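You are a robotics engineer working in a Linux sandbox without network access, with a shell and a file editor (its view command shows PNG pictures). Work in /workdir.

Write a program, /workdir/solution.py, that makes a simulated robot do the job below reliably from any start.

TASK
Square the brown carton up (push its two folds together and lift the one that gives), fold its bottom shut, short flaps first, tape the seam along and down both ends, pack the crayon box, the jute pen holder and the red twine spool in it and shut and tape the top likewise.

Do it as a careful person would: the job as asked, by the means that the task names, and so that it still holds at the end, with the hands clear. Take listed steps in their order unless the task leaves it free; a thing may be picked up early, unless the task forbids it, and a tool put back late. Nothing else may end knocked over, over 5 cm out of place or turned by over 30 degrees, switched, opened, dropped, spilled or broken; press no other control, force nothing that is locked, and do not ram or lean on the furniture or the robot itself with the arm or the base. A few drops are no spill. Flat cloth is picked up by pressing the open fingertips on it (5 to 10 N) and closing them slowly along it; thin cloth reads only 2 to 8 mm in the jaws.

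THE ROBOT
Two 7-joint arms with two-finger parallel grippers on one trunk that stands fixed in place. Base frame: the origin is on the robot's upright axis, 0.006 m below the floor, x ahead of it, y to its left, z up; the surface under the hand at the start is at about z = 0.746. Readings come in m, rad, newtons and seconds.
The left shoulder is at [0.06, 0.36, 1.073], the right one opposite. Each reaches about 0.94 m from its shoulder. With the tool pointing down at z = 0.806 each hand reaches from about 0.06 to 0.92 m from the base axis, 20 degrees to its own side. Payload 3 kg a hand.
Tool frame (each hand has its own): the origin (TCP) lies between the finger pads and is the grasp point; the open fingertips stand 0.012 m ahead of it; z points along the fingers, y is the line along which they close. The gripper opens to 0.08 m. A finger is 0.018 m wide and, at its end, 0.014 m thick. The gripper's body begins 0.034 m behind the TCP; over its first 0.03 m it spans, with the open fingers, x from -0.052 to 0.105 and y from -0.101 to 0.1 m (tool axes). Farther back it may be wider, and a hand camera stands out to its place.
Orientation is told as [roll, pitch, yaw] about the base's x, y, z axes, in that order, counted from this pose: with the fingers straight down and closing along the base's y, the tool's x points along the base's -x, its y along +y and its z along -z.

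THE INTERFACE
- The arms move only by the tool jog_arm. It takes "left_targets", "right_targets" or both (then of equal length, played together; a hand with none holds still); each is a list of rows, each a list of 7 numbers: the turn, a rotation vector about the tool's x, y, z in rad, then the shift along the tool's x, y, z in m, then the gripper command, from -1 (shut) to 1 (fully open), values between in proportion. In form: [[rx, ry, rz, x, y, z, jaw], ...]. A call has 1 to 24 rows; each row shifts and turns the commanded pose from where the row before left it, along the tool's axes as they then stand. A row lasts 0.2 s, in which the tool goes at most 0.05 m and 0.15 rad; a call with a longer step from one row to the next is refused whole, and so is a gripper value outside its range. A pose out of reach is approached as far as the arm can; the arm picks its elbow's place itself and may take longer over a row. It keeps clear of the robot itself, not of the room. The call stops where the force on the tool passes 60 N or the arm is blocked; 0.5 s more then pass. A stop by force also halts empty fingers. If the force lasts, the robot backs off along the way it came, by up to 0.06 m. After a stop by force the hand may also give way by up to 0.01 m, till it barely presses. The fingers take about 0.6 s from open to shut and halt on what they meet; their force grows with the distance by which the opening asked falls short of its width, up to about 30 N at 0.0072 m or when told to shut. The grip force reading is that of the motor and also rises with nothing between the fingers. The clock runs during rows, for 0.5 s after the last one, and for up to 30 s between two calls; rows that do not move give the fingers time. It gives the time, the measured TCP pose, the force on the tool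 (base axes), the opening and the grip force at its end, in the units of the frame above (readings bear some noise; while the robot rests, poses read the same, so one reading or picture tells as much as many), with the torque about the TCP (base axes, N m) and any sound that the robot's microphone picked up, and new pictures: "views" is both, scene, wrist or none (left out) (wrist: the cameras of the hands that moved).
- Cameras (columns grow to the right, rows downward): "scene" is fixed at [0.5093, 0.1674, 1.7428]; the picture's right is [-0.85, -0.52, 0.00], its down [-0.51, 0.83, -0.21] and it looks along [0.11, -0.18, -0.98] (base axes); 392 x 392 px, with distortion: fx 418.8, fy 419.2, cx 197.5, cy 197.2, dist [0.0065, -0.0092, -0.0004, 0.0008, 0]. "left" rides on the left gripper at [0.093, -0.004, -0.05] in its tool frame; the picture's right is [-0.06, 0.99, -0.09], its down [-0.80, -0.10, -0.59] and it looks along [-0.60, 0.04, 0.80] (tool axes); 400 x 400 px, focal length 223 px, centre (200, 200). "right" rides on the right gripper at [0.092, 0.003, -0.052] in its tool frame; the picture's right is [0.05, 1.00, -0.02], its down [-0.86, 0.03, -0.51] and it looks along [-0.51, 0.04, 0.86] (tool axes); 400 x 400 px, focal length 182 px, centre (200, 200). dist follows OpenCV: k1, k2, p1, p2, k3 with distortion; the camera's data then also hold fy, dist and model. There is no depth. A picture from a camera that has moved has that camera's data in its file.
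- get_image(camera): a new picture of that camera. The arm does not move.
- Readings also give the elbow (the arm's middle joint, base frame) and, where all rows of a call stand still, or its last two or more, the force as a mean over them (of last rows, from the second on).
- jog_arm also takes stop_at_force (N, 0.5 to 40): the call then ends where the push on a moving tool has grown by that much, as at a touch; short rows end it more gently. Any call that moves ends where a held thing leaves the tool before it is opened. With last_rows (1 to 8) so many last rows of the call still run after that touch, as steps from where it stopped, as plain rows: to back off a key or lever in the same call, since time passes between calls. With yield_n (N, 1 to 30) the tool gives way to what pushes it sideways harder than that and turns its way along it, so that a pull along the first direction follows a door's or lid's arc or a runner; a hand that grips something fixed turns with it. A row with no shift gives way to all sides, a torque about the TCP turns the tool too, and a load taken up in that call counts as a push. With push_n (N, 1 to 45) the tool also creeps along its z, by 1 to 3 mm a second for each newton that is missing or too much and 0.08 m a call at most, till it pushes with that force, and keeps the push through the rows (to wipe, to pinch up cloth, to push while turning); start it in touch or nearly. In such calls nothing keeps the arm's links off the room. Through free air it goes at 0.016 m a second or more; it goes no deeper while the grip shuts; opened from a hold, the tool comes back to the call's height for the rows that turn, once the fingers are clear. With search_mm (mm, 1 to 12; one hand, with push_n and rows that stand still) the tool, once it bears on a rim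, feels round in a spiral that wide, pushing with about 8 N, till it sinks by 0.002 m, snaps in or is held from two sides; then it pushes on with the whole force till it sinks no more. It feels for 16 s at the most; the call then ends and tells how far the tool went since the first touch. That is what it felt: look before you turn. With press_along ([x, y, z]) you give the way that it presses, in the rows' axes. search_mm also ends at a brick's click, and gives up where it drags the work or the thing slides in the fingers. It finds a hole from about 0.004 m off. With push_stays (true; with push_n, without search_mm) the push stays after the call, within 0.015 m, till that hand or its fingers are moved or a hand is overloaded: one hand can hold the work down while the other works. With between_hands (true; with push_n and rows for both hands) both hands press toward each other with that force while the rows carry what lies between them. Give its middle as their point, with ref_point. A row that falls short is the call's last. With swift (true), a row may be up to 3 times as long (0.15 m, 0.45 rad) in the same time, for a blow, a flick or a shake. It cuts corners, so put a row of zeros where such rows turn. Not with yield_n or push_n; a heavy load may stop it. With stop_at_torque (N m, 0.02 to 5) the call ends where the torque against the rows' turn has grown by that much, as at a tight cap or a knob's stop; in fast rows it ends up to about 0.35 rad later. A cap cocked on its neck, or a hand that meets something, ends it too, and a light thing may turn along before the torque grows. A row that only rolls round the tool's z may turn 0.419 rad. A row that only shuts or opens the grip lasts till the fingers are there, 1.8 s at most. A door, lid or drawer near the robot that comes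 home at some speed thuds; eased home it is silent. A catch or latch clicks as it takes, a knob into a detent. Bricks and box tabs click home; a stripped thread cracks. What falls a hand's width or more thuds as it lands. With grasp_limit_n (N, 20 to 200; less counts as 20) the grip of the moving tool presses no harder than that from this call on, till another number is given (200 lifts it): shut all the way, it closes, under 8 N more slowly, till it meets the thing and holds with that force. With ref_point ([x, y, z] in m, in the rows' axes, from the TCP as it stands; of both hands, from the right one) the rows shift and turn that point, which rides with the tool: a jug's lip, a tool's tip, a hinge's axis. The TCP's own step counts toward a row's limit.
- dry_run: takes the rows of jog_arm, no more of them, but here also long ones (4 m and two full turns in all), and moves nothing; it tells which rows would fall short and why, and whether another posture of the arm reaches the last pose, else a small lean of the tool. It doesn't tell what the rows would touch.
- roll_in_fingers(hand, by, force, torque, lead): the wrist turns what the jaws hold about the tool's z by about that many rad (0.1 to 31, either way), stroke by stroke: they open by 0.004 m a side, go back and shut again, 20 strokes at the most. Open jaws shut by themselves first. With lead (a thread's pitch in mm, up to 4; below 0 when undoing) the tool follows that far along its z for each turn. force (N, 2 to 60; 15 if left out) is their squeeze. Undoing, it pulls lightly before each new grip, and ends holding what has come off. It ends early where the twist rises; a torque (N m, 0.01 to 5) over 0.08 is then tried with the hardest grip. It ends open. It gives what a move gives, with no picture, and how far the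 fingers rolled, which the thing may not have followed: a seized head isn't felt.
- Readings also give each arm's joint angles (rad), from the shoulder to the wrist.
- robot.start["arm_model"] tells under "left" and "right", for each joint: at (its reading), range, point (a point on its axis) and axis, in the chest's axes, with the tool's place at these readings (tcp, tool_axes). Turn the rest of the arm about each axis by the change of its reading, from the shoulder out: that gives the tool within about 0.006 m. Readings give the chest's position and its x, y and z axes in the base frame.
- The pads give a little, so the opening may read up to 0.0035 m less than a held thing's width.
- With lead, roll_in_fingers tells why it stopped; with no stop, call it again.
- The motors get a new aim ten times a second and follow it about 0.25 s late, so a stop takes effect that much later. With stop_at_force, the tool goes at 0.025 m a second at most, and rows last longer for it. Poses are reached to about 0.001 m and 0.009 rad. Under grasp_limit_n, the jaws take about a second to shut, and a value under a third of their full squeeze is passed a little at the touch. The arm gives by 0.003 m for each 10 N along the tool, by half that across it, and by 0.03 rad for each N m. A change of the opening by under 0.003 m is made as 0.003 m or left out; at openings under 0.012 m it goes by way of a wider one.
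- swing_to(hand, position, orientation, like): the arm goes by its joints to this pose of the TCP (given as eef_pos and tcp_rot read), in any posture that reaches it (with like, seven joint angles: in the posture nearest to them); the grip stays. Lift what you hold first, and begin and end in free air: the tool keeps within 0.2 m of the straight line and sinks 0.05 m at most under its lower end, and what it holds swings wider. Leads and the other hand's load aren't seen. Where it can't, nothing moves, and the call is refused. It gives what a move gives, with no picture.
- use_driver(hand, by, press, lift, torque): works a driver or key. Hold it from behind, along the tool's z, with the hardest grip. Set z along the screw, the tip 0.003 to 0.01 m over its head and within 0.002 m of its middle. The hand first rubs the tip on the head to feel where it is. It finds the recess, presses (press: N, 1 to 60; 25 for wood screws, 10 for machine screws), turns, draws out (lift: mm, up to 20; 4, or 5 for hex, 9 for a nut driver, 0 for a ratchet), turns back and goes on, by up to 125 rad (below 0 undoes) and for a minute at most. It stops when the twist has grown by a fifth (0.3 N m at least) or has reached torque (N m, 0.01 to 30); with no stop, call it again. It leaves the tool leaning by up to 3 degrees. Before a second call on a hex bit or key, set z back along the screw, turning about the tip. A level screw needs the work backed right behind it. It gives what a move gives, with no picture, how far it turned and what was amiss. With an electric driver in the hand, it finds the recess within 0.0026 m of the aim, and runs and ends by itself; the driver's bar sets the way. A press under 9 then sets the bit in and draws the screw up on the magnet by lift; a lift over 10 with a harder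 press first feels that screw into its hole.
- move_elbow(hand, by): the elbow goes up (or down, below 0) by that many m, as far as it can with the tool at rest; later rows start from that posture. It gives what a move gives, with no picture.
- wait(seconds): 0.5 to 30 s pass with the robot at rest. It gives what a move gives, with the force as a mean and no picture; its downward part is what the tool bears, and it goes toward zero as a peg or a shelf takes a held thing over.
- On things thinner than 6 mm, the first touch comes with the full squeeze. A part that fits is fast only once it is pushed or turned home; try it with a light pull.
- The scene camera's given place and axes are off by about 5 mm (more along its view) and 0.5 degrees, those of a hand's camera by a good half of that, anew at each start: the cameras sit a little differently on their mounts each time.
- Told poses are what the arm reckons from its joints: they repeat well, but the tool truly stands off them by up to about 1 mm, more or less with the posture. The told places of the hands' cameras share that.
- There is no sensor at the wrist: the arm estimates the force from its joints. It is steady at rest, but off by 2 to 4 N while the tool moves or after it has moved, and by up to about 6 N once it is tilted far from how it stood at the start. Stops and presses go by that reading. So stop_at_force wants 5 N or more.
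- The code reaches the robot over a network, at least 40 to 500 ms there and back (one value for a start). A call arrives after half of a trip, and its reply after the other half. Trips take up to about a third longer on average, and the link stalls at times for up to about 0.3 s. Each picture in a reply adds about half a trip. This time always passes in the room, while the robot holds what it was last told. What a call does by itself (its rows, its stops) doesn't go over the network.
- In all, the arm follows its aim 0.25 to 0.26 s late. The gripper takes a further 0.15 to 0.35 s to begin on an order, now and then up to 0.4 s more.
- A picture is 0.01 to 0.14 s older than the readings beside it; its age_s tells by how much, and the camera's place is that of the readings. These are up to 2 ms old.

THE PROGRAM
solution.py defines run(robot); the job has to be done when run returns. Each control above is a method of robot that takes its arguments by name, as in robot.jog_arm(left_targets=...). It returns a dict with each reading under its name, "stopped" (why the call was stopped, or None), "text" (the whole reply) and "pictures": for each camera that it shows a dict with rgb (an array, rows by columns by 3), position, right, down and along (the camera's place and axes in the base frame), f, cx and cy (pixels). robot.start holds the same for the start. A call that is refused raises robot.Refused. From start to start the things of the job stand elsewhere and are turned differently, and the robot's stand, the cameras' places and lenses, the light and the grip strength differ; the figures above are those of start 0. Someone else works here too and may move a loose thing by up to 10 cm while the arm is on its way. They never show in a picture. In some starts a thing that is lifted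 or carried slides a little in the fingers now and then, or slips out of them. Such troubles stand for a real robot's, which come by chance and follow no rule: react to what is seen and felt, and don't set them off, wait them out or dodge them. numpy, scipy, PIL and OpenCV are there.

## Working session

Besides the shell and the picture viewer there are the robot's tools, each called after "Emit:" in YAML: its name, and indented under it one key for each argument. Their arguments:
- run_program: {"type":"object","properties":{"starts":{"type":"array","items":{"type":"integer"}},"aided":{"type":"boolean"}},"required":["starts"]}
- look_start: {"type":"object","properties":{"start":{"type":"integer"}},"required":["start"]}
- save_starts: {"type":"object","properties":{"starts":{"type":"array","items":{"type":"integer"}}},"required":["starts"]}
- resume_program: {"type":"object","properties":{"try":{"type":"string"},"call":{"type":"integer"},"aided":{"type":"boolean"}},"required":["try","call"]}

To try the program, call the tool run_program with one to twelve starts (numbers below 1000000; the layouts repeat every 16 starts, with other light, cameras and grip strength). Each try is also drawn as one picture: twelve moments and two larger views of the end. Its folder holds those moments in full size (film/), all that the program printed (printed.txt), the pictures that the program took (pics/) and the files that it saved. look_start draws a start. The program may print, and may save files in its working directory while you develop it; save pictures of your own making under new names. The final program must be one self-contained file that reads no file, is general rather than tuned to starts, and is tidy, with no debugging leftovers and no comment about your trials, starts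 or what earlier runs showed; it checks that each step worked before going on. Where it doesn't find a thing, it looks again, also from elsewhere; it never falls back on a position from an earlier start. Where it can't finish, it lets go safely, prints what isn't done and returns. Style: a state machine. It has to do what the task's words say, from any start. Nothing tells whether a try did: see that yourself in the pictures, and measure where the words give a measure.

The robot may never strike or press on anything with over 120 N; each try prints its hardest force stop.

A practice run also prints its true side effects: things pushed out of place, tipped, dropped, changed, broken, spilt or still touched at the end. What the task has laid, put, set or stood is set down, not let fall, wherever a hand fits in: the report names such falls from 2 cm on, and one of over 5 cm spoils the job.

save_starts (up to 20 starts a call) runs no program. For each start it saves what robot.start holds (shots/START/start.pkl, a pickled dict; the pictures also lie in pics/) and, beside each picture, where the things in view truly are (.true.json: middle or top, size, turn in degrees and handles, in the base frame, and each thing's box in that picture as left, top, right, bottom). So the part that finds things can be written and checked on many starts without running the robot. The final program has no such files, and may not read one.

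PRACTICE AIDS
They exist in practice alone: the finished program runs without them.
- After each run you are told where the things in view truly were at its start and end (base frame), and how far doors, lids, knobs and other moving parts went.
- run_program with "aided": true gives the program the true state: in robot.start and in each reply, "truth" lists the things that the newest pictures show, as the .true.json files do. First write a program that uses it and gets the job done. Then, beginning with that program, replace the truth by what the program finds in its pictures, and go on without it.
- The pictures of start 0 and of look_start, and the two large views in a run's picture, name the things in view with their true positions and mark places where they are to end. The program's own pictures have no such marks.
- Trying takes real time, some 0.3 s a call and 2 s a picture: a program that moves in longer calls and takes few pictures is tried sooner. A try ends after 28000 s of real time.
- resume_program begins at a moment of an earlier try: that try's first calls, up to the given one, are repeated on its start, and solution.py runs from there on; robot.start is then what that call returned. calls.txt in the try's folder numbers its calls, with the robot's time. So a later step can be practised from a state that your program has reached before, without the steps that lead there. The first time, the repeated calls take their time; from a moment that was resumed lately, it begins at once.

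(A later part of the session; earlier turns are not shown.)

```bash
cd /workdir && sed -n 360,704p src/g_job.py
```

```text
        carton, work = self.carton, self.room.work
        outward, quarter = (X, -90) if carton.stance == "across" else (-Y, 90)
        axes = tool_axes(-Z, np.cross(outward, Z))
        pinch = Frame(outward * HALF_WIDTH + Z * (carton.top + 0.058), axes, 0)
        lean = -0.06 * sin(carton.flaps[3]) * outward
        first = carried(carton.place, pinch.shifted(lean, 0.06))
        self.hands.move({"left": [self.hands.aim["left"].shifted(0.12 * carton.place.left)],
                         "right": [first.shifted(0.08 * Z), first]})
        self.hands.one("right", carried(carton.place, pinch.shifted(0, 0.04)), step=0.01)
        if not 0.0015 < self.hands.grip("right", 0, grasp_limit_n=200) < 0.006:
            raise Setback("the fingers did not get the flap")
        self.hands.one("right", *(carried(place, pinch) for place in carton.place.way_to(work.moved(yaw=quarter), 20)))
        self.hands.grip("right", 0.05)
        self.hands.one("right", self.hands.aim["right"].shifted(0.08 * Z))
        self.see_carton(place=work, stance=stance)

    # The flaps

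    def on_flap(self, side, angle, radius, lean, off=0.0, face=1):
        """A fingertip on the flap at one side, `radius` from its crease; face is 1 outside and -1 inside."""
        carton = self.carton
        outward = side * carton.place.left
        along, normal = Z * cos(angle) - outward * sin(angle), face * (outward * cos(angle) + Z * sin(angle))
        if carton.stance == "across":
            crease = carton.place.at(0.004, side * HALF_LENGTH, carton.middle + SHORT_HINGE) - 0.008 * carton.place.ahead
            axes, fingers = leaning(outward, lean, toward(carton.place.yaw + side * 158)), (-side,)
        else:
            crease = carton.place.at(0, side * HALF_WIDTH, carton.middle + LONG_HINGE)
            axes, fingers = leaning(outward, lean, outward), (-1, 1)
        return touching(axes, 0.06, crease + along * radius + normal * (0.002 + off), normal, fingers)

    def fold_short(self):
        """Bends the short flaps far in, so that they spring back to about level.

        They bind on the long flaps if the carton has sprung out of square. Pushing off their middles works against that,
        and where they bind even so, the fingertips drag the carton square."""
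        hands, carton = self.hands, self.carton
        squaring = self.room.backed * (-1 if carton.upright else 1) * carton.place.ahead
        free = [(0, 0.055, 40), (15, 0.054, 40), (30, 0.052, 38), (45, 0.05, 35)]
        tight = [(57, 0.047, 33), (69, 0.044, 30), (80, 0.04, 25), (90, 0.036, 20), (105, 0.032, 20), (120, 0.03, 20)]
        deep = [(135, 0.03, 20), (150, 0.03, 12), (166, 0.03, 8), (180, 0.03, 0)]

        def through(stations, drag=0.0):
            return lambda side: [self.on_flap(side, *s).shifted(side * (drag - 0.005) * squaring) for s in stations]

        hands.both(through([(0, 0.13, 30, 0.04), (0, 0.055, 40, 0.015)]))
        hands.both(through(free), step=0.006)
        drag = 0
        for station in tight:
            for drag in (drag, 0.0055, 0.01, -0.003, 0.003):
                hands.both(through([station], drag), step=0.003)
                load = np.mean([np.linalg.norm(hands.force(hand)) for hand in HANDS])
                if load < 14:
                    break
            if load > 30:
                raise Setback("the short flaps bind")
        hands.both(through(deep, drag), step=0.003)
        hands.both(through((tight + deep)[:1:-1] + [(90, 0.03, 25, 0.12)], drag), step=0.012)
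        if min(self.see_carton(flaps=(95, 95, *carton.flaps[LONG])).flaps[SHORT]) < 70:
            raise Setback("a short flap sprang back")
        return self.turn_along

    def turn_along(self):
        self.swivel("along")
        return self.fold_long

    def turn_across(self):
        self.swivel("across")
        return self.fold_short

    def fold_long(self):
        first = int(min(0, *self.carton.flaps[LONG]))

        def arc(angles):
            return lambda side: [self.on_flap(side, angle, 0.055 - 0.015 * max(angle, 0) / 90, 35) for angle in angles]

        self.hands.both(lambda side: [self.on_flap(side, first, 0.14, 35, 0.04), self.on_flap(side, first, 0.055, 35, 0.02)])
        if self.hands.both(arc([*range(first, 45, 15), 50]), step=0.004, stop_at_force=22):
            self.hands.retrace()
            self.see_carton()
            return self.turn_across
        self.hands.both(arc((60, 75, 90, 102)), step=0.004)
        self.hands.both(lambda side: arc((75, 60, 45, 30))(side) + [self.on_flap(side, 0, 0.14, 35, 0.04)], step=0.012)
        if min(self.see_carton(flaps=(90, 90, 45, 45)).flaps[LONG]) < 30:
            raise Setback("a long flap sprang back")
        return self.tape

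    def spread(self):
        """Bends the long flaps out to let a hand into the carton; bent farther, they would not stay in later."""
        def arc(angles):
            return lambda side: [self.on_flap(side, -a, 0.055 - a / 9000, 15 + a / 10, face=-1) for a in angles]

        self.hands.both(lambda side: [self.on_flap(side, 0, radius, 15, off, -1)
                                      for radius, off in ((0.14, 0), (0.1, 0.012), (0.055, 0.012))])
        self.hands.both(arc(range(10, 101, 15)), step=0.005)
        self.hands.both(lambda side: arc(range(90, 14, -15))(side) + [self.on_flap(side, -15, 0.14, 15, face=-1)], step=0.012)
        if max(self.see_carton(flaps=(0, 0, -48, -48)).flaps[LONG]) > -35:
            raise Setback("a long flap sprang back")
        return self.pack

    def raise_long(self):
        first = int(min(self.carton.flaps[LONG]))

        def under(side, angle, off=0.0):
            return self.on_flap(side, angle, 0.06, np.interp(angle, (-70, -20), (52, 35)), off)

        def outside(side):
            return under(side, first, 0.01).shifted(0.03 * side * self.carton.place.left)

        self.hands.both(lambda side: [outside(side).shifted(0.1 * Z), outside(side)])
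        self.hands.both(lambda side: [under(side, first, 0.01)] + [under(side, a) for a in np.linspace(first, 20, 8)], step=0.006)
        self.hands.both(lambda side: [under(side, a) for a in (0, -15, -30)] + [under(side, -30).shifted(0.1 * Z)], step=0.015)
        if max(map(abs, self.see_carton(flaps=(0, 0, 0, 0)).flaps[LONG])) > 20:
            raise Setback("a long flap does not stay up")
        return self.turn_across

    # Taping

    def hold_seam(self, pose):
        """The left fingertips press both long flaps flat."""
        self.hands.one("left", pose.shifted(0.12 * Z + 0.12 * self.carton.place.left), pose.shifted(0.07 * Z))
        self.hands.one("left", pose, step=0.006)

    def leave_seam(self):
        pose, aside = self.hands.aim["left"], self.carton.place.at(-0.07, 0.24, self.carton.top + 0.12)
        self.hands.one("left", pose.shifted(0.07 * Z), Frame(aside, pose.axes))

    def roller(self, x, z, pitch, y=0.0):
        """The right hand with the gun's roller x along the seam and z over it, the handle leaning back by pitch."""
        place = self.carton.place
        axes = tool_axes(place.left, Z * cos(pitch) - place.ahead * sin(pitch))
        return Frame(place.at(x, y, self.carton.top + z) - axes @ ROLLER, axes, 0)

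    def roll(self, *stations, step=0.006):
        """Moves the roller through the stations and gives what was heard meanwhile."""
        self.hands.heard = ""
        self.hands.one("right", *(self.roller(*station) for station in stations), step=step)
        if self.hands.pose("right").gap > self.held.width + 0.004:
            raise Setback("the tape gun has twisted in the fingers")
        return self.hands.heard

    def press_roller(self, end, z, pitch):
        """Edges the roller toward an end wall until the wrist's torque shows that it presses firmly, and gives its x."""
        lever = -ROLLER @ (cos(pitch), sin(pitch), 0)

        def push_at(x):
            self.roll((end * x, z, pitch))
            return -end * self.carton.place.left @ self.hands.state["right_wrist_torque"] / lever

        x, touches, idle = 0.13, 0, push_at(0.132)
        while x > 0.107:
            x -= 0.001 if touches else 0.002
            push = push_at(x) - idle
            touches += push > 2
            if push > 5.5 or touches > 7:
                return end * x
        raise Setback("the roller does not meet the carton")

    def lay_strip(self):
        """Lays tape up the far end, along the seam and down the near end, and cuts it by tipping the blade in.

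        The roller passes clear of the two edges, as it would catch on them."""
        place = self.carton.place
        self.hands.swing_elbow_out("right", 0.65 + 2.7 * place.local(self.room.SHOULDERS["right"])[1])
        self.hold_seam(Frame(place.at(-0.07, 0, self.carton.top + 0.002), tool_axes(-Z, -place.ahead), OPEN))
        self.roll((0.138, -LEG, FAR_PITCH + 10), step=0.02)
        x = self.press_roller(1, -LEG, FAR_PITCH)
        if not any("rip" in self.roll((x - more, -LEG, FAR_PITCH), (x - more, -0.02, FAR_PITCH)) for more in (0, 0.002, 0.005)):
            raise Setback("the tape does not stick")
        self.hands.one("right", self.hands.aim["right"].shifted(0.015 * Z), step=0.006)
        self.roll((x + 0.004, 0, FAR_PITCH), (x + 0.002, 0.018, -20), (x - 0.017, 0.018, -15), (x - 0.018, 0.007, -15), step=0.004)
        self.roll((0.08, 0.007, 0), (0.045, 0.007, 0))
        self.leave_seam()
        self.roll((-0.095, 0.007, 10), (-0.1, 0.007, 55), step=0.008)
        self.hold_seam(self.on_flap(1, 90, FLAP, 30, -0.008).shifted(0.04 * place.ahead))
        self.roll((-0.108, 0.007, 55), (-0.112, 0.015, 55), (-0.13, 0.015, NEAR_PITCH), step=0.003)
        x = self.press_roller(-1, -0.008, NEAR_PITCH)
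        self.roll((x, -LEG, NEAR_PITCH))
        if "snap" not in self.roll((x, -LEG, 48), (x, -LEG, 36)):
            self.roll((x + 0.003, -LEG, 28))
        self.carton.shut = True
        self.roll((-0.15, -LEG, 36))

    def tape(self):
        hands, gun, place = self.hands, self.room.gun, self.carton.place
        way_in = [Frame(place.at(-0.05, -0.3, 0.33), tool_axes(-Z, -place.ahead), 0), self.roller(0.02, 0.08, 0, -0.27)]
        hands.one("left", hands.aim["left"].shifted(0.12 * place.left))
        grip = self.take(gun)
        hands.one("right", hands.aim["right"].shifted(0.05 * Z), step=0.01)
        hands.one("right", hands.aim["right"].shifted(0.25 * Z), *way_in, self.roller(0.14, 0.08, -5))
        try:
            self.lay_strip()
        except Setback as setback:
            if self.lost_hold():
                raise
            print(setback)
            away = 0.03 * unit(hands.aim["right"].world(ROLLER) - place.at(z=self.carton.top - 0.1))
            hands.one("right", hands.aim["right"].shifted(away), step=0.01)
        self.leave_seam()
        home = self.gun_home if self.carton.upright else gun.place
        hands.one("right", hands.aim["right"].shifted(0.11 * Z), *way_in[::-1], carried(home, grip).shifted(0.28 * Z, 0))
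        self.put(carried(home, grip), home)
        return self.check_tape

    def check_tape(self):
        place, top = self.carton.place, self.carton.top
        views = self.rest(place, top + 0.13, (160, -35)) + self.rest(place, top + 0.22)
        if self.see_carton(views, flaps=(90, 90, 90, 90), shut=True).tape_contrast(views).min() < 0.03:
            self.carton.shut = False
            raise Setback("the strip is not whole")
        self.taped.add("top" if self.carton.upright else "bottom")
        return self.tidy_up if self.carton.upright else self.tip_on_end

    def tidy_up(self):
        gun = self.room.gun
        if gun.place.distance(self.gun_home) > 0.025 or abs(wrap(gun.place.yaw - self.gun_home.yaw)) > 12:
            self.park(gun, self.gun_home)

    # Packing

    def pack(self):
        """The crayon box is laid across the middle and the other two stand on it, clear of the short flaps' swing."""
        hands, room, place = self.hands, self.room, self.carton.place
        if not room.goods:
            return self.raise_long
        thing = room.goods[0]
        hand, side = thing.hand, HANDS[thing.hand]
        self.make_way(hand)
        grip = self.take(thing, thing.working_grips)
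        y, z = 0.004 * side, BOARD
        if thing is not room.box:
            y = np.clip(place.local(room.box.place.point)[1], -0.008, 0.008)
            y += HANDS[room.spool.hand] * (0.031 if thing is room.spool else -0.031)
            z += room.box.sizes[2]
        goal = Place(place.at(0, y, z), place.yaw + side * 90 - bearing(grip.axes[:, 0]))
        pose = carried(goal, grip).shifted(0, 0)
        if thing is room.box:
            edge, tilt = goal.point - side * thing.sizes[0] * place.left, turn(place.ahead, side * 15)
            pose = Frame(edge + tilt @ (pose.point - edge), tilt @ pose.axes, 0)
        over_flaps = self.carton.top + FLAP + 0.015
        hands.one(hand, hands.aim[hand].shifted(over_flaps * Z), pose.shifted((over_flaps - z) * Z), step=0.03)
        slant = side * (place.yaw - bearing(place.point - room.SHOULDERS[hand]))
        hands.swing_elbow_out(hand, (27 - slant) / 25)  # keeps the forearm off the near short flap
        self.put(pose, goal, z - 0.0015)
        if not self.see_thing(thing, 0.04):
            self.lost = thing
            return self.recover
        room.loose.remove(thing)
        self.see_carton()
        return self.pack

    # Setbacks

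    def lost_hold(self):
        slipped = "left the tool" in (self.hands.state["stopped"] or "")
        return self.held and (slipped or self.hands.pose(self.held.hand).gap < self.held.width / 2)

    def let_go(self):
        """Takes the hands back out of the work, which also sets down what they hold where it was taken."""
        if self.lost_hold():
            self.lost = self.lost or self.held
            self.lost.place = Place((*self.hands.pose(self.held.hand).point[:2], self.room.table.point[2]))
            self.hands.trail.clear()
        self.hands.retrace()
        self.held = None
        for hand in HANDS:
            pose, clear = self.hands.aim[hand], self.hands.robot.start[hand + "_eef_pos"][2] - 0.05
            with suppress(Setback):
                self.hands.one(hand, pose.shifted(max(clear - pose.point[2], 0) * Z))
        self.hands.trail.clear()

    def set_right(self, thing, form):
        """Takes a tumbled thing to a free place and lets it down on its foot."""
        up, down = form.ways(self.take(form))
        place = self.room.parking(thing, down[-1])
        way = [carried(form.place, pose) for pose in up] + [carried(place, pose) for pose in down]
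        for part in (way[:len(up)], way[len(up):-1]):
            self.hands.one(form.hand, *part, step=0.02, spin=0.1)
        self.put(way[-1], place)

    def retrieve(self):
        """Finds a thing that has slipped out or been moved, and sets it where it can be taken and is out of the way."""
        room, thing = self.room, self.lost
        form = self.hunt(thing)
        if form is None:
            if thing is room.gun or not (self.carton and self.carton.catches(thing.place.point)):
                raise Setback(f"the {thing.name} is not to be seen")
            room.loose.remove(thing)
        else:
            if thing is not room.gun and room.stretch(thing.hand, thing.place.at(z=0.3)) > 0.78:
                thing.hand = form.hand = room.nearer_hand(thing.place.point)
            self.make_way(thing.hand)
            if form is not thing:
                self.set_right(thing, form)
                return self.retrieve
            if room.in_the_way(thing) or not self.choose_grip(thing, thing.working_grips()):
                self.park(thing)
        self.lost = None
        return self.recover

    def recover(self):
        """Looks how things stand and gives the state that goes on from there."""
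        if self.room.work is None:
            return self.survey
        carton = self.carton and self.see_carton()
        if self.lost:
            return self.retrieve
        if carton is None:
            return self.make_room
        if carton.stance == "across":
            return self.turn_along if min(carton.flaps[SHORT]) > 75 else self.fold_short
        if carton.stance != "along":
            return self.stand_up if carton.stance == "lying" else self.set_upright
        if "bottom" in self.taped and not carton.upright:
            return self.tip_on_end
        if carton.shut:
            return self.check_tape
        if carton.upright and self.room.goods:
            return self.spread if max(carton.flaps[LONG]) > -35 else self.pack
        if min(carton.flaps[LONG]) < -20:
            return self.raise_long
        return self.fold_long if min(carton.flaps[SHORT]) > 75 or min(carton.flaps[LONG]) > 25 else self.turn_across

    def run(self, state=None):
        state = state or self.survey
        for _ in range(100):
            state = state and self.step(state)
        done = {"squaring the carton": self.carton and self.carton.stance != "lying",
                "shutting and taping the bottom": "bottom" in self.taped,
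                **{f"packing the {thing.name}": False for thing in self.room.goods},
                "shutting and taping the top": "top" in self.taped}
        print("Done." if all(done.values()) else "Not done: " + ", ".join(step for step in done if not done[step]))

    def step(self, state):
        try:
            return state()
        except Setback as setback:
            print(f"{state.__name__}: {setback}")
            self.setbacks[state.__name__] += 0.5 if self.lost_hold() else 1
            self.let_go()
            return self.recover if self.setbacks[state.__name__] < 4 else None


def run(robot):
    Job(robot).run()
```

```bash
cd /workdir && cat src/a_geom.py src/e_hands.py src/d_carton.py src/dev.py
```

```text
from collections import Counter
from contextlib import suppress
from dataclasses import dataclass, replace
from itertools import cycle, product

import cv2
import numpy as np
from scipy.optimize import minimize
from scipy.spatial.transform import Rotation

X, Y, Z = np.eye(3)
DOWN = np.diag([-1.0, 1.0, -1.0])
HANDS = {"left": 1, "right": -1}
OPEN, TIP, WRIST = 0.08, 0.012, 0.21


def vec(*parts):
    return np.array(parts, float)


def unit(v):
    return v / np.linalg.norm(v)


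def sin(degrees):
    return np.sin(np.radians(degrees))


def cos(degrees):
    return np.cos(np.radians(degrees))


def wrap(degrees, period=360):
    return (degrees + period / 2) % period - period / 2


def bearing(v):
    return np.degrees(np.arctan2(v[1], v[0]))


def toward(degrees):
    return vec(cos(degrees), sin(degrees), 0)


def turn(axis, degrees):
    return Rotation.from_rotvec(unit(axis) * np.radians(degrees)).as_matrix()


def tool_axes(z, x):
    """The tool's orientation with the fingers along z and the camera on the side of x."""
    z = unit(z)
    x = unit(x - z * (x @ z))
    return np.column_stack([x, np.cross(z, x), z])


class Frame:
    """A point with three axes; as a pose of a hand it may also name the opening of the fingers."""

    def __init__(self, point, axes, gap=None):
        self.point, self.axes, self.gap = np.array(point, float), axes, gap

    def world(self, local):
        return self.point + np.asarray(local) @ self.axes.T

    def local(self, world):
        return (np.asarray(world) - self.point) @ self.axes

    def at(self, x=0.0, y=0.0, z=0.0):
        return self.world(vec(x, y, z))

    def shifted(self, shift, gap=None):
        return Frame(self.point + shift, self.axes, self.gap if gap is None else gap)


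class Place(Frame):
    """An upright frame, turned by yaw degrees."""

    def __init__(self, point, yaw=0.0):
        self.yaw, self.ahead, self.left = float(yaw), toward(yaw), toward(yaw + 90)
        super().__init__(point, np.column_stack([self.ahead, self.left, Z]))

    def moved(self, x=0.0, y=0.0, z=0.0, yaw=0.0):
        return Place(self.at(x, y, z), self.yaw + yaw)

    def distance(self, other):
        return np.linalg.norm((self.point - other.point)[:2])

    def way_to(self, other, steps=10):
        return [Place(self.point + (other.point - self.point) * k, self.yaw + wrap(other.yaw - self.yaw) * k)
                for k in np.arange(1, steps + 1) / steps]


class Setback(Exception):
    """A step did not go as it should."""


class Shortfall(Setback):
    """A hand did not get to its pose, though it met nothing."""


class Hands:
    """Moves the two hands through poses in the base frame and takes their pictures."""

    POSTURE = [0, 0, 0, 2.2, 0, 1.2, -0.5]

    def __init__(self, robot):
        self.robot, self.state = robot, robot.start
        self.aim = {hand: self.pose(hand) for hand in HANDS}
        self.mount_error = dict.fromkeys(HANDS, np.zeros(3))
        self.heard, self.trail = "", []

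    def pose(self, hand):
        axes = Rotation.from_euler("xyz", self.state[hand + "_tcp_rot"]).as_matrix() @ DOWN
        return Frame(self.state[hand + "_eef_pos"], axes, self.state[hand + "_finger_gap"])

    def force(self, hand):
        return np.array(self.state[hand + "_wrist_force"])

    @staticmethod
    def row(start, end):
        spin = Rotation.from_matrix(start.axes.T @ end.axes).as_rotvec()
        jaw = 1 if end.gap is None else np.clip(2 * end.gap / OPEN - 1, -1, 1)
        return [*map(float, spin), *map(float, start.local(end.point)), float(jaw)]

    def steps(self, ways, step, spin):
        """Divides the hands' ways into equally many short steps."""
        poses = {hand: [self.aim[hand]] for hand in ways}
        for i in range(max(map(len, ways.values()))):
            legs = {hand: (poses[hand][-1], way[min(i, len(way) - 1)]) for hand, way in ways.items()}
            rows = {hand: np.array(self.row(*leg)) for hand, leg in legs.items()}
            count = 1 + int(max(max(np.linalg.norm(r[:3]) / spin, np.linalg.norm(r[3:6]) / step) for r in rows.values()))
            for hand, (start, end) in legs.items():
                poses[hand] += [Frame(start.world(rows[hand][3:6] * k),
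                                      start.axes @ Rotation.from_rotvec(rows[hand][:3] * k).as_matrix(),
                                      start.gap if end.gap is None else end.gap)
                                for k in np.arange(1, count + 1) / count]
        return poses

    def move(self, ways, step=0.04, spin=0.14, **options):
        """Runs the hands along their ways. With stop_at_force it tells whether they touched; other stops are setbacks."""
        for hand, way in ways.items():
            self.unwind(hand, way[0])
        poses = self.steps(ways, step, spin)
        for first in range(0, max(map(len, poses.values())) - 1, 24):
            part = {hand: poses[hand][first:first + 25] for hand in ways}
            rows = {hand + "_targets": [self.row(a, b) for a, b in zip(way, way[1:])] for hand, way in part.items()}
            self.state = self.robot.jog_arm(**rows, **options)
            lines = self.state["text"].splitlines()
            self.heard += " ".join(line for line in lines if line.startswith("heard"))
            stopped = self.state["stopped"] or next((line for line in lines if "leant on" in line), None)
            self.aim.update({hand: way[-1] for hand, way in part.items()})
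            astray = [hand for hand in ways if stopped or self.fell_short(hand)]
            for hand in HANDS if self.state["stopped"] else astray:
                self.aim[hand] = self.pose(hand).shifted(0, self.aim[hand].gap)
            for hand in astray:
                reached = np.argmin([np.linalg.norm(pose.point - self.aim[hand].point) for pose in part[hand]])
                part[hand] = part[hand][:reached + 1]
            self.trail.append(part)
            if stopped and "as much as was asked" in stopped:
                return True
            if astray:
                raise Setback(stopped) if stopped else Shortfall(f"the {astray[0]} hand fell short")
        return False

    def unwind(self, hand, goal):
        """Before a long roll, turns the wrist to the middle of its range, so that it goes the right way round."""
        now = self.aim[hand]
        first, last = (wrap(bearing(pose.axes[:, 0]) - HANDS[hand] * 130) for pose in (now, goal))
        if max(now.axes[2, 2], goal.axes[2, 2]) < -0.6 and first * last < -1 and abs(first - last) > 160:
            self.one(hand, Frame(now.point, turn(Z, -first) @ now.axes))

    def retrace(self):
        """Goes back along the way that the hands came since the trail was last cleared."""
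        trail, self.trail = self.trail, []
        for part in trail[::-1]:
            with suppress(Setback):
                self.move({hand: way[::-1] for hand, way in part.items()})
        self.trail = []

    def fell_short(self, hand):
        miss = np.array(self.row(self.pose(hand), self.aim[hand]))
        give = 0.007 + 0.0007 * np.linalg.norm(self.force(hand))
        return np.linalg.norm(miss[3:6]) > give or np.linalg.norm(miss[:3]) > 0.1

    def one(self, hand, *way, **options):
        return self.move({hand: way}, **options)

    def both(self, way_of, **options):
        """Moves both hands along way_of(side), side being 1 for the left hand and -1 for the right."""
        return self.move({hand: way_of(side) for hand, side in HANDS.items()}, **options)

    def grip(self, hand, gap, **options):
        """Opens or shuts the fingers and gives the opening that they reach."""
        self.one(hand, *[self.aim[hand].shifted(0, gap)] * 3, **options)
        return self.pose(hand).gap

    def reaches(self, hand, *way):
        rows = [self.row(a, b) for a, b in zip((self.aim[hand], *way), way)]
        return "fall short" not in self.robot.dry_run(**{hand + "_targets": rows})["text"]

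    def relax(self, hand, pose, posture=POSTURE):
        """Brings a hand that is in free air to a pose, with the arm as near as it gets to a posture."""
        angles = Rotation.from_matrix(pose.axes @ DOWN).as_euler("xyz")
        try:
            self.state = self.robot.swing_to(hand=hand, position=pose.point.tolist(), orientation=angles.tolist(),
                                             like=list(map(float, posture)))
        except self.robot.Refused:
            return
        self.aim[hand] = pose.shifted(0, self.aim[hand].gap)
        if self.fell_short(hand):
            self.aim[hand] = self.pose(hand).shifted(0, self.aim[hand].gap)

    def raise_elbow(self, hand):
        """Brings in an elbow that has swung out to the side."""
        with suppress(self.robot.Refused):
            self.state = self.robot.move_elbow(hand=hand, by=0.1)
            self.aim[hand] = self.pose(hand).shifted(0, self.aim[hand].gap)

    def swing_elbow_out(self, hand, roll):
        """Rolls the upper arm outward to this angle (rad), in short swings so that the hand hardly moves."""
        for _ in range(4):
            joints = np.array(self.state[hand + "_joint angles"])
            if joints[2] < roll - 0.1:
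                self.relax(hand, self.aim[hand], joints + min(roll - joints[2], 0.35) * vec(-0.8, 0, 1, 0, -0.5, 0, 0))

    def picture(self, camera):
        return self.robot.get_image(camera=camera)["pictures"][camera]

    def view(self, hand):
        return View(self.picture(hand), self.pose(hand), self.mount_error[hand])


def leaning(outward, lean, camera):
    """Fingers down, the wrist leaning toward `outward` by so many degrees."""
    return turn(np.cross(Z, outward), lean) @ tool_axes(-Z, camera)


def touching(axes, gap, point, normal, fingers=(-1, 1)):
    """The pose in which the given fingertips stand over a point and just touch the plane through it."""
    tips = np.array([(x, side * y, TIP) for side in fingers for x in (-0.009, 0.009)
                     for y in (gap / 2, gap / 2 + 0.014)]) @ axes.T
    middle = tips.mean(0)
    return Frame(point - middle + normal * ((middle - tips) @ normal).max(), axes, gap)


HALF_LENGTH, HALF_WIDTH, FLAP, BOARD = 0.112, 0.077, 0.076, 0.0035
SHORT_HINGE, LONG_HINGE = 0.049, 0.053
WALLS = [(X, HALF_LENGTH, HALF_WIDTH, SHORT_HINGE), (-X, HALF_LENGTH, HALF_WIDTH, SHORT_HINGE),
         (Y, HALF_WIDTH, HALF_LENGTH, LONG_HINGE), (-Y, HALF_WIDTH, HALF_LENGTH, LONG_HINGE)]
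SHORT, LONG = slice(0, 2), slice(2, 4)

# How the carton may stand: the way of its seam, and the way that the end which is being worked on faces.
STANCES = {"lying": (Y, -X), "across": (Y, Z), "along": (X, Z), "on end": (-Z, X)}


@dataclass
class Carton:
    """The opened carton. Flap angles are in degrees, 0 straight and 90 shut, in the order of WALLS."""

    place: Place
    stance: str
    flaps: tuple = (0, 0, 0, 0)
    upright: bool = False
    skew: float = 0.0
    shut: bool = False

    @property
    def middle(self):
        if self.stance in ("lying", "on end"):
            return BOARD / 2 + (HALF_WIDTH if self.stance == "lying" else HALF_LENGTH)
        return LONG_HINGE + (BOARD / 2 if self.upright else FLAP)

    @property
    def top(self):
        return self.middle + LONG_HINGE + BOARD / 2

    def panels(self):
        """The corners of the four flaps and then of the four walls, in the frame of the place."""
        flaps, walls = [], []
        for (normal, reach, half, hinge), angle in zip(WALLS, self.flaps):
            side, crease = np.cross(Z, normal), normal * (reach + 0.001) + Z * hinge
            tip = crease + FLAP * (Z * cos(angle) - normal * sin(angle))
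            foot = crease - Z * (hinge + LONG_HINGE + (0 if self.upright else FLAP))
            for group, end, span in ((flaps, tip, side * (half - 0.002)), (walls, foot, side * (half + 0.001))):
                group.append([crease - span, end - span, end + span, crease + span])
        seam, end = STANCES[self.stance]
        corners = np.array(flaps + walls) @ tool_axes(end, seam).T + Z * self.middle
        across = np.cross(end, seam)
        return corners + (corners @ across)[..., None] * (across * (cos(self.skew) - 1) + seam * sin(self.skew))

    def distance(self, points):
        """How far points are from the nearest wall or flap."""
        panels = self.panels()
        offsets = self.place.local(points)[..., None, :] - panels[:, 0]
        for side in (panels[:, 1] - panels[:, 0], panels[:, 3] - panels[:, 0]):
            offsets -= side * np.clip((offsets * side).sum(-1) / (side * side).sum(-1), 0, 1)[..., None]
        return np.linalg.norm(offsets, axis=-1).min(-1)

    def hull(self):
        return self.place.world(self.panels().reshape(-1, 3))

    def catches(self, point):
        """Whether what falls at this point goes into the carton, maybe down a spread flap."""
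        return self.upright and (np.abs(self.place.local(point)[:2]) < (HALF_LENGTH, HALF_WIDTH + 0.06)).all()

    def shape(self, views, only=range(8), spacing=0.015):
        """For each view, the edges that it can see."""
        panels = self.panels()
        probes = np.vstack([edges(panels[i], spacing, closed=i >= 4 and abs(self.flaps[i - 4]) > 25) for i in only])
        base, u, v = panels[:, 0], panels[:, 1] - panels[:, 0], panels[:, 3] - panels[:, 0]
        inverse = np.linalg.inv(np.stack([u, v, np.cross(u, v)], 1))
        start = (probes[None, :, :3] - base[:, None]) @ inverse
        shapes = []
        for view in views:
            rays = self.place.local(view.origin) - probes[:, :3]
            rays = (rays / np.linalg.norm(rays, axis=1, keepdims=True)) @ inverse
            length = -start[..., 2:] / (rays[..., 2:] + 1e-9)
            inside = (np.abs((start + rays * length)[..., :2] - 0.5) < 0.52).all(-1)
            shapes.append(probes[~(inside & (length[..., 0] > 0.008)).any(0)])
        return shapes

    def tape_contrast(self, views):
        """How much more orange the seam's line is than the board beside it, from down one end to down the other."""
        line = [(vec(x, 0, self.top), Z) for x in np.linspace(-0.1, 0.1, 11)]
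        line += [(vec(end * (HALF_LENGTH + 0.002), 0, self.top - down), end * X) for end in (-1, 1) for down in (0.018, 0.032)]
        across = np.outer((-0.007, 0.007, -0.055, 0.055), Y)
        contrast = np.zeros((len(line), len(views)))
        for i, (point, normal) in enumerate(line):
            for j, view in enumerate(views):
                if unit(self.place.local(view.origin) - point) @ normal > 0.2:
                    red, _, blue = view.sample(view.rgb, view.pixels(self.place.world(point + across))).T
                    orange = (red - blue) / (red + blue + 10)
                    contrast[i, j] = orange[:2].min() - orange[2:].mean()
        return contrast.max(1)

    def with_flap(self, index, angle):
        return replace(self, flaps=tuple(angle if i == index else old for i, old in enumerate(self.flaps)))

    def fitted(self, views):
        """The carton in this stance as the views show it, and how well they do."""
        near = square_grid(0.12, 0.12, 0.012)
        carton = replace(self, place=search(views, self.shape(views), self.place, near, 0.012, 42, 6)[0][1])
        for _ in range(2):
            if carton.stance == "lying":
                carton = max((replace(carton, skew=skew) for skew in range(-74, 76, 2)),
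                             key=lambda c: match(views, c.shape(views), c.place, 1)[0])
            elif carton.stance != "on end":
                for i in () if carton.shut else (2, 3, 0, 1):
                    carton = max((carton.with_flap(i, angle) for angle in range(-99, 121, 3)),
                                 key=lambda c: match(views, c.shape(views, [i], 0.008), c.place, 1)[0]
                                 + 0.08 * (abs(c.flaps[i] - self.flaps[i]) < 25))
                carton = max((replace(carton, skew=skew, place=carton.place.moved(yaw=yaw))
                              for skew in range(-8, 9) for yaw in np.arange(-3, 3.1, 0.75)),
                             key=lambda c: match(views, c.shape(views), c.place)[0])
            score, place = search(views, carton.shape(views), carton.place, square_grid(0.02, 0.02, 0.004),
                                  0.004, 6, 2, seeds=3)[0]
            carton = replace(carton, place=place)
        return score, carton




# ---------------- DEV ONLY ----------------
import pickle, base64, zlib, traceback, sys, io
np.set_printoptions(precision=3, suppress=True, linewidth=170)
_log=open('log.txt','w')
def L(*a): _log.write(' '.join(map(str,a))+'\n'); _log.flush()
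def print(*a): L('!!',*a)
I=lambda v:','.join(str(int(round(x))) for x in v)
class Spy:
    def __init__(s,r,n): s.r=r; s.n=n; s.start=r.start; s.Refused=r.Refused; s.T={}; s.fresh=set(); s.note(r.start); s.pics=[]; s.job=None; s.state='x'
    def note(s,r):
        t=r.get('truth') or []
        if isinstance(t,dict): t=t['things']
        if t: s.T.update({x['name'].replace('brown carton ',''):x for x in t})
    def __getattr__(s,k):
        f=getattr(s.r,k)
        def g(**a):
            s.n+=1; r=f(**a); s.note(r)
            if 'left_elbow' in r: open('joints.txt','a').write(f"{s.n} {r['left_joint angles']} {r['left_elbow']} {r['right_joint angles']} {r['right_elbow']}\n")
            if k=='dry_run' and 'fall short' in r['text']: L('   dry',r['text'][:170])
            if k=='get_image':
                c=a['camera']; h=s.job.hands; t=None if c=='scene' else (h.pose(c).point,h.pose(c).axes,h.pose(c).gap,h.mount_error[c])
                pickle.dump((s.state,c,r['pictures'][c],t,dict(s.T)),open(f'p{s.n:03d}.pkl','wb'))
            return r
        return g
    def truth(s,new=False):
        o=sorted([''.join(w[0] for w in n.split()[:2]).upper()+f"={t['now']:.0f}" for n,t in s.T.items() if 'now' in t and abs(t['now'])>0.5 and n not in('back wall','right wall')],key=lambda x:x[1]+x[0])
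        old,s.old=s.__dict__.get('old',[]),list(o)
        if new: o=[x for x in o if x not in old and abs(int(x[3:]))>2]
        for n in('brown carton','back wall','red tape gun','crayon box','red twine spool','jute pen holder','carton leaflet'):
            t=s.T.get(n)
            if t:
                x=f"{n.split()[-1]}:{I(1000*np.array(t['centre']))}/{t.get('yaw') or 0:.0f}"+(f"/t{t['tilt']:.0f}" if t.get('tilt') else '')
                v=np.r_[1000*np.array(t['centre']),t.get('yaw') or 0,t.get('tilt') or 0]
                if abs(v-s.__dict__.get('o'+n,0)).max()>(3.5 if new else 1): o.append(x); s.__dict__['o'+n]=v
        return ' '.join(o)
P=lambda p:f'{I(p.point*1000)}/{p.yaw:.1f}'
class _Un(pickle.Unpickler):
    def persistent_load(s,k): return globals()[k]
class _Pk(pickle.Pickler):
    def persistent_id(s,o): return o.__name__ if isinstance(o,type) and globals().get(o.__name__) is o and o.__module__==Job.__module__ else None
def run(robot):
    spy=Spy(robot,RESUME[0] if RESUME else 0)
    mv=Hands.move
    def move(h,ways,*a,**k):
        n=len(h.heard); r=None
        try: r=mv(h,ways,*a,**k); return r
        finally:
            f=sys._getframe(1)
            while f.f_code.co_name in('one','both','grip','through','roll','move'): f=f.f_back
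            o=f'  {spy.n} {f.f_code.co_name}:{f.f_lineno}'
            for c in ways:
                p=h.pose(c); t=ways[c][-1]; o+=f" | {c[0]} {I(p.point*1000)} "+(f"e={I((p.point-t.point)*1000)} r={np.degrees(np.linalg.norm(h.row(p,t)[:3])):.0f} " if np.abs(np.array(h.row(p,t)[:6])*(.1,.1,.1,1,1,1)).max()>0.0025 else '')+f"F={I(h.force(c))} g={p.gap*1000:.0f}"+(f" T={np.array(h.state[c+'_wrist_torque'])@p.axes[:,2]:.2f}" if 0.018<p.gap<0.026 else '')
            L(o,h.heard[n:].replace('heard: ',''),(h.state['stopped'] or '').replace('stopped in ','').replace('the force on the tool ','')[:60],spy.truth(True),*[l for l in h.state['text'].splitlines() if not l.startswith(('t:','left','right','chest','heard','hardest','stop','truth','pic'))][:2])
    Hands.move=move
    def spyon(o,name,fmt):
        f=o[name] if isinstance(o,dict) else getattr(o,name)
        def g(*a,**k): r=f(*a,**k); L('  >',spy.n,name,fmt(r,*a)); return r
        o.__setitem__(name,g) if isinstance(o,dict) else setattr(o,name,g)
    def cf(r,*a):
        c=r[1]; o=f'{r[0]:.2f} {c.stance} {P(c.place)} {c.flaps} skew {c.skew} moved {I(1000*a[0].place.local(c.place.point)[:2])}'
        if 'back wall' in spy.T and 'brown carton' in spy.T: o+=' err '+I(1000*(c.place.point-(np.array(spy.T['brown carton']['centre'])+spy.T['brown carton' if c.stance=='lying' else 'back wall']['centre'])/2)[:2])
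        return o
    spyon(Carton,'fitted',cf)
    spyon(Carton,'tape_contrast',lambda r,*a:I(r*100))
    spyon(Thing,'find',lambda r,*a:f'{a[0].name} {r[0]:.2f} {P(r[1])}')
    spyon(globals(),'polish',lambda r,*a:f'{P(r[0])} {np.round(r[1]*1000,1)}')
    spyon(Job,'hunt',lambda r,j,*a:r and f'{type(r).__name__} {P(r.place)}')
    spyon(Job,'see_flat',lambda r,j,*a:P(j.room.flat))
    spyon(Room,'choose_work_place',lambda r,m:f'work {P(m.work)} flat {P(m.flat)} table {P(m.table)} leaflet {P(m.leaflet)}')
    job=Job(spy); first=None
    if RESUME:
        name,d,hd=_Un(io.BytesIO(zlib.decompress(base64.b64decode(RESUME[1])))).load(); d['lost']=d.get('lost') or d.pop('dropped',None); job.__dict__.update(d); job.hands.__dict__.update(hd); first=getattr(job,name)
    spy.job=job; st=Job.step
    def step(j,state):
        name=spy.state=state.__name__; L(f"== {spy.n} {name} t={j.hands.state['t']:.0f}",spy.truth())
        f=open(f's{spy.n:03d}_{name}.pkl','wb'); _Pk(f).dump((name,{k:v for k,v in j.__dict__.items() if k!='hands'},{k:v for k,v in j.hands.__dict__.items() if k not in('robot','state')})); f.close()
        if name in STOP and spy.n>(RESUME[0] if RESUME else 0): return None
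        return st(j,state)
    Job.step=step
    try: job.run(first)
    except Exception: L('EXC',traceback.format_exc()[-900:])
    L('== end',spy.n,spy.truth())
```

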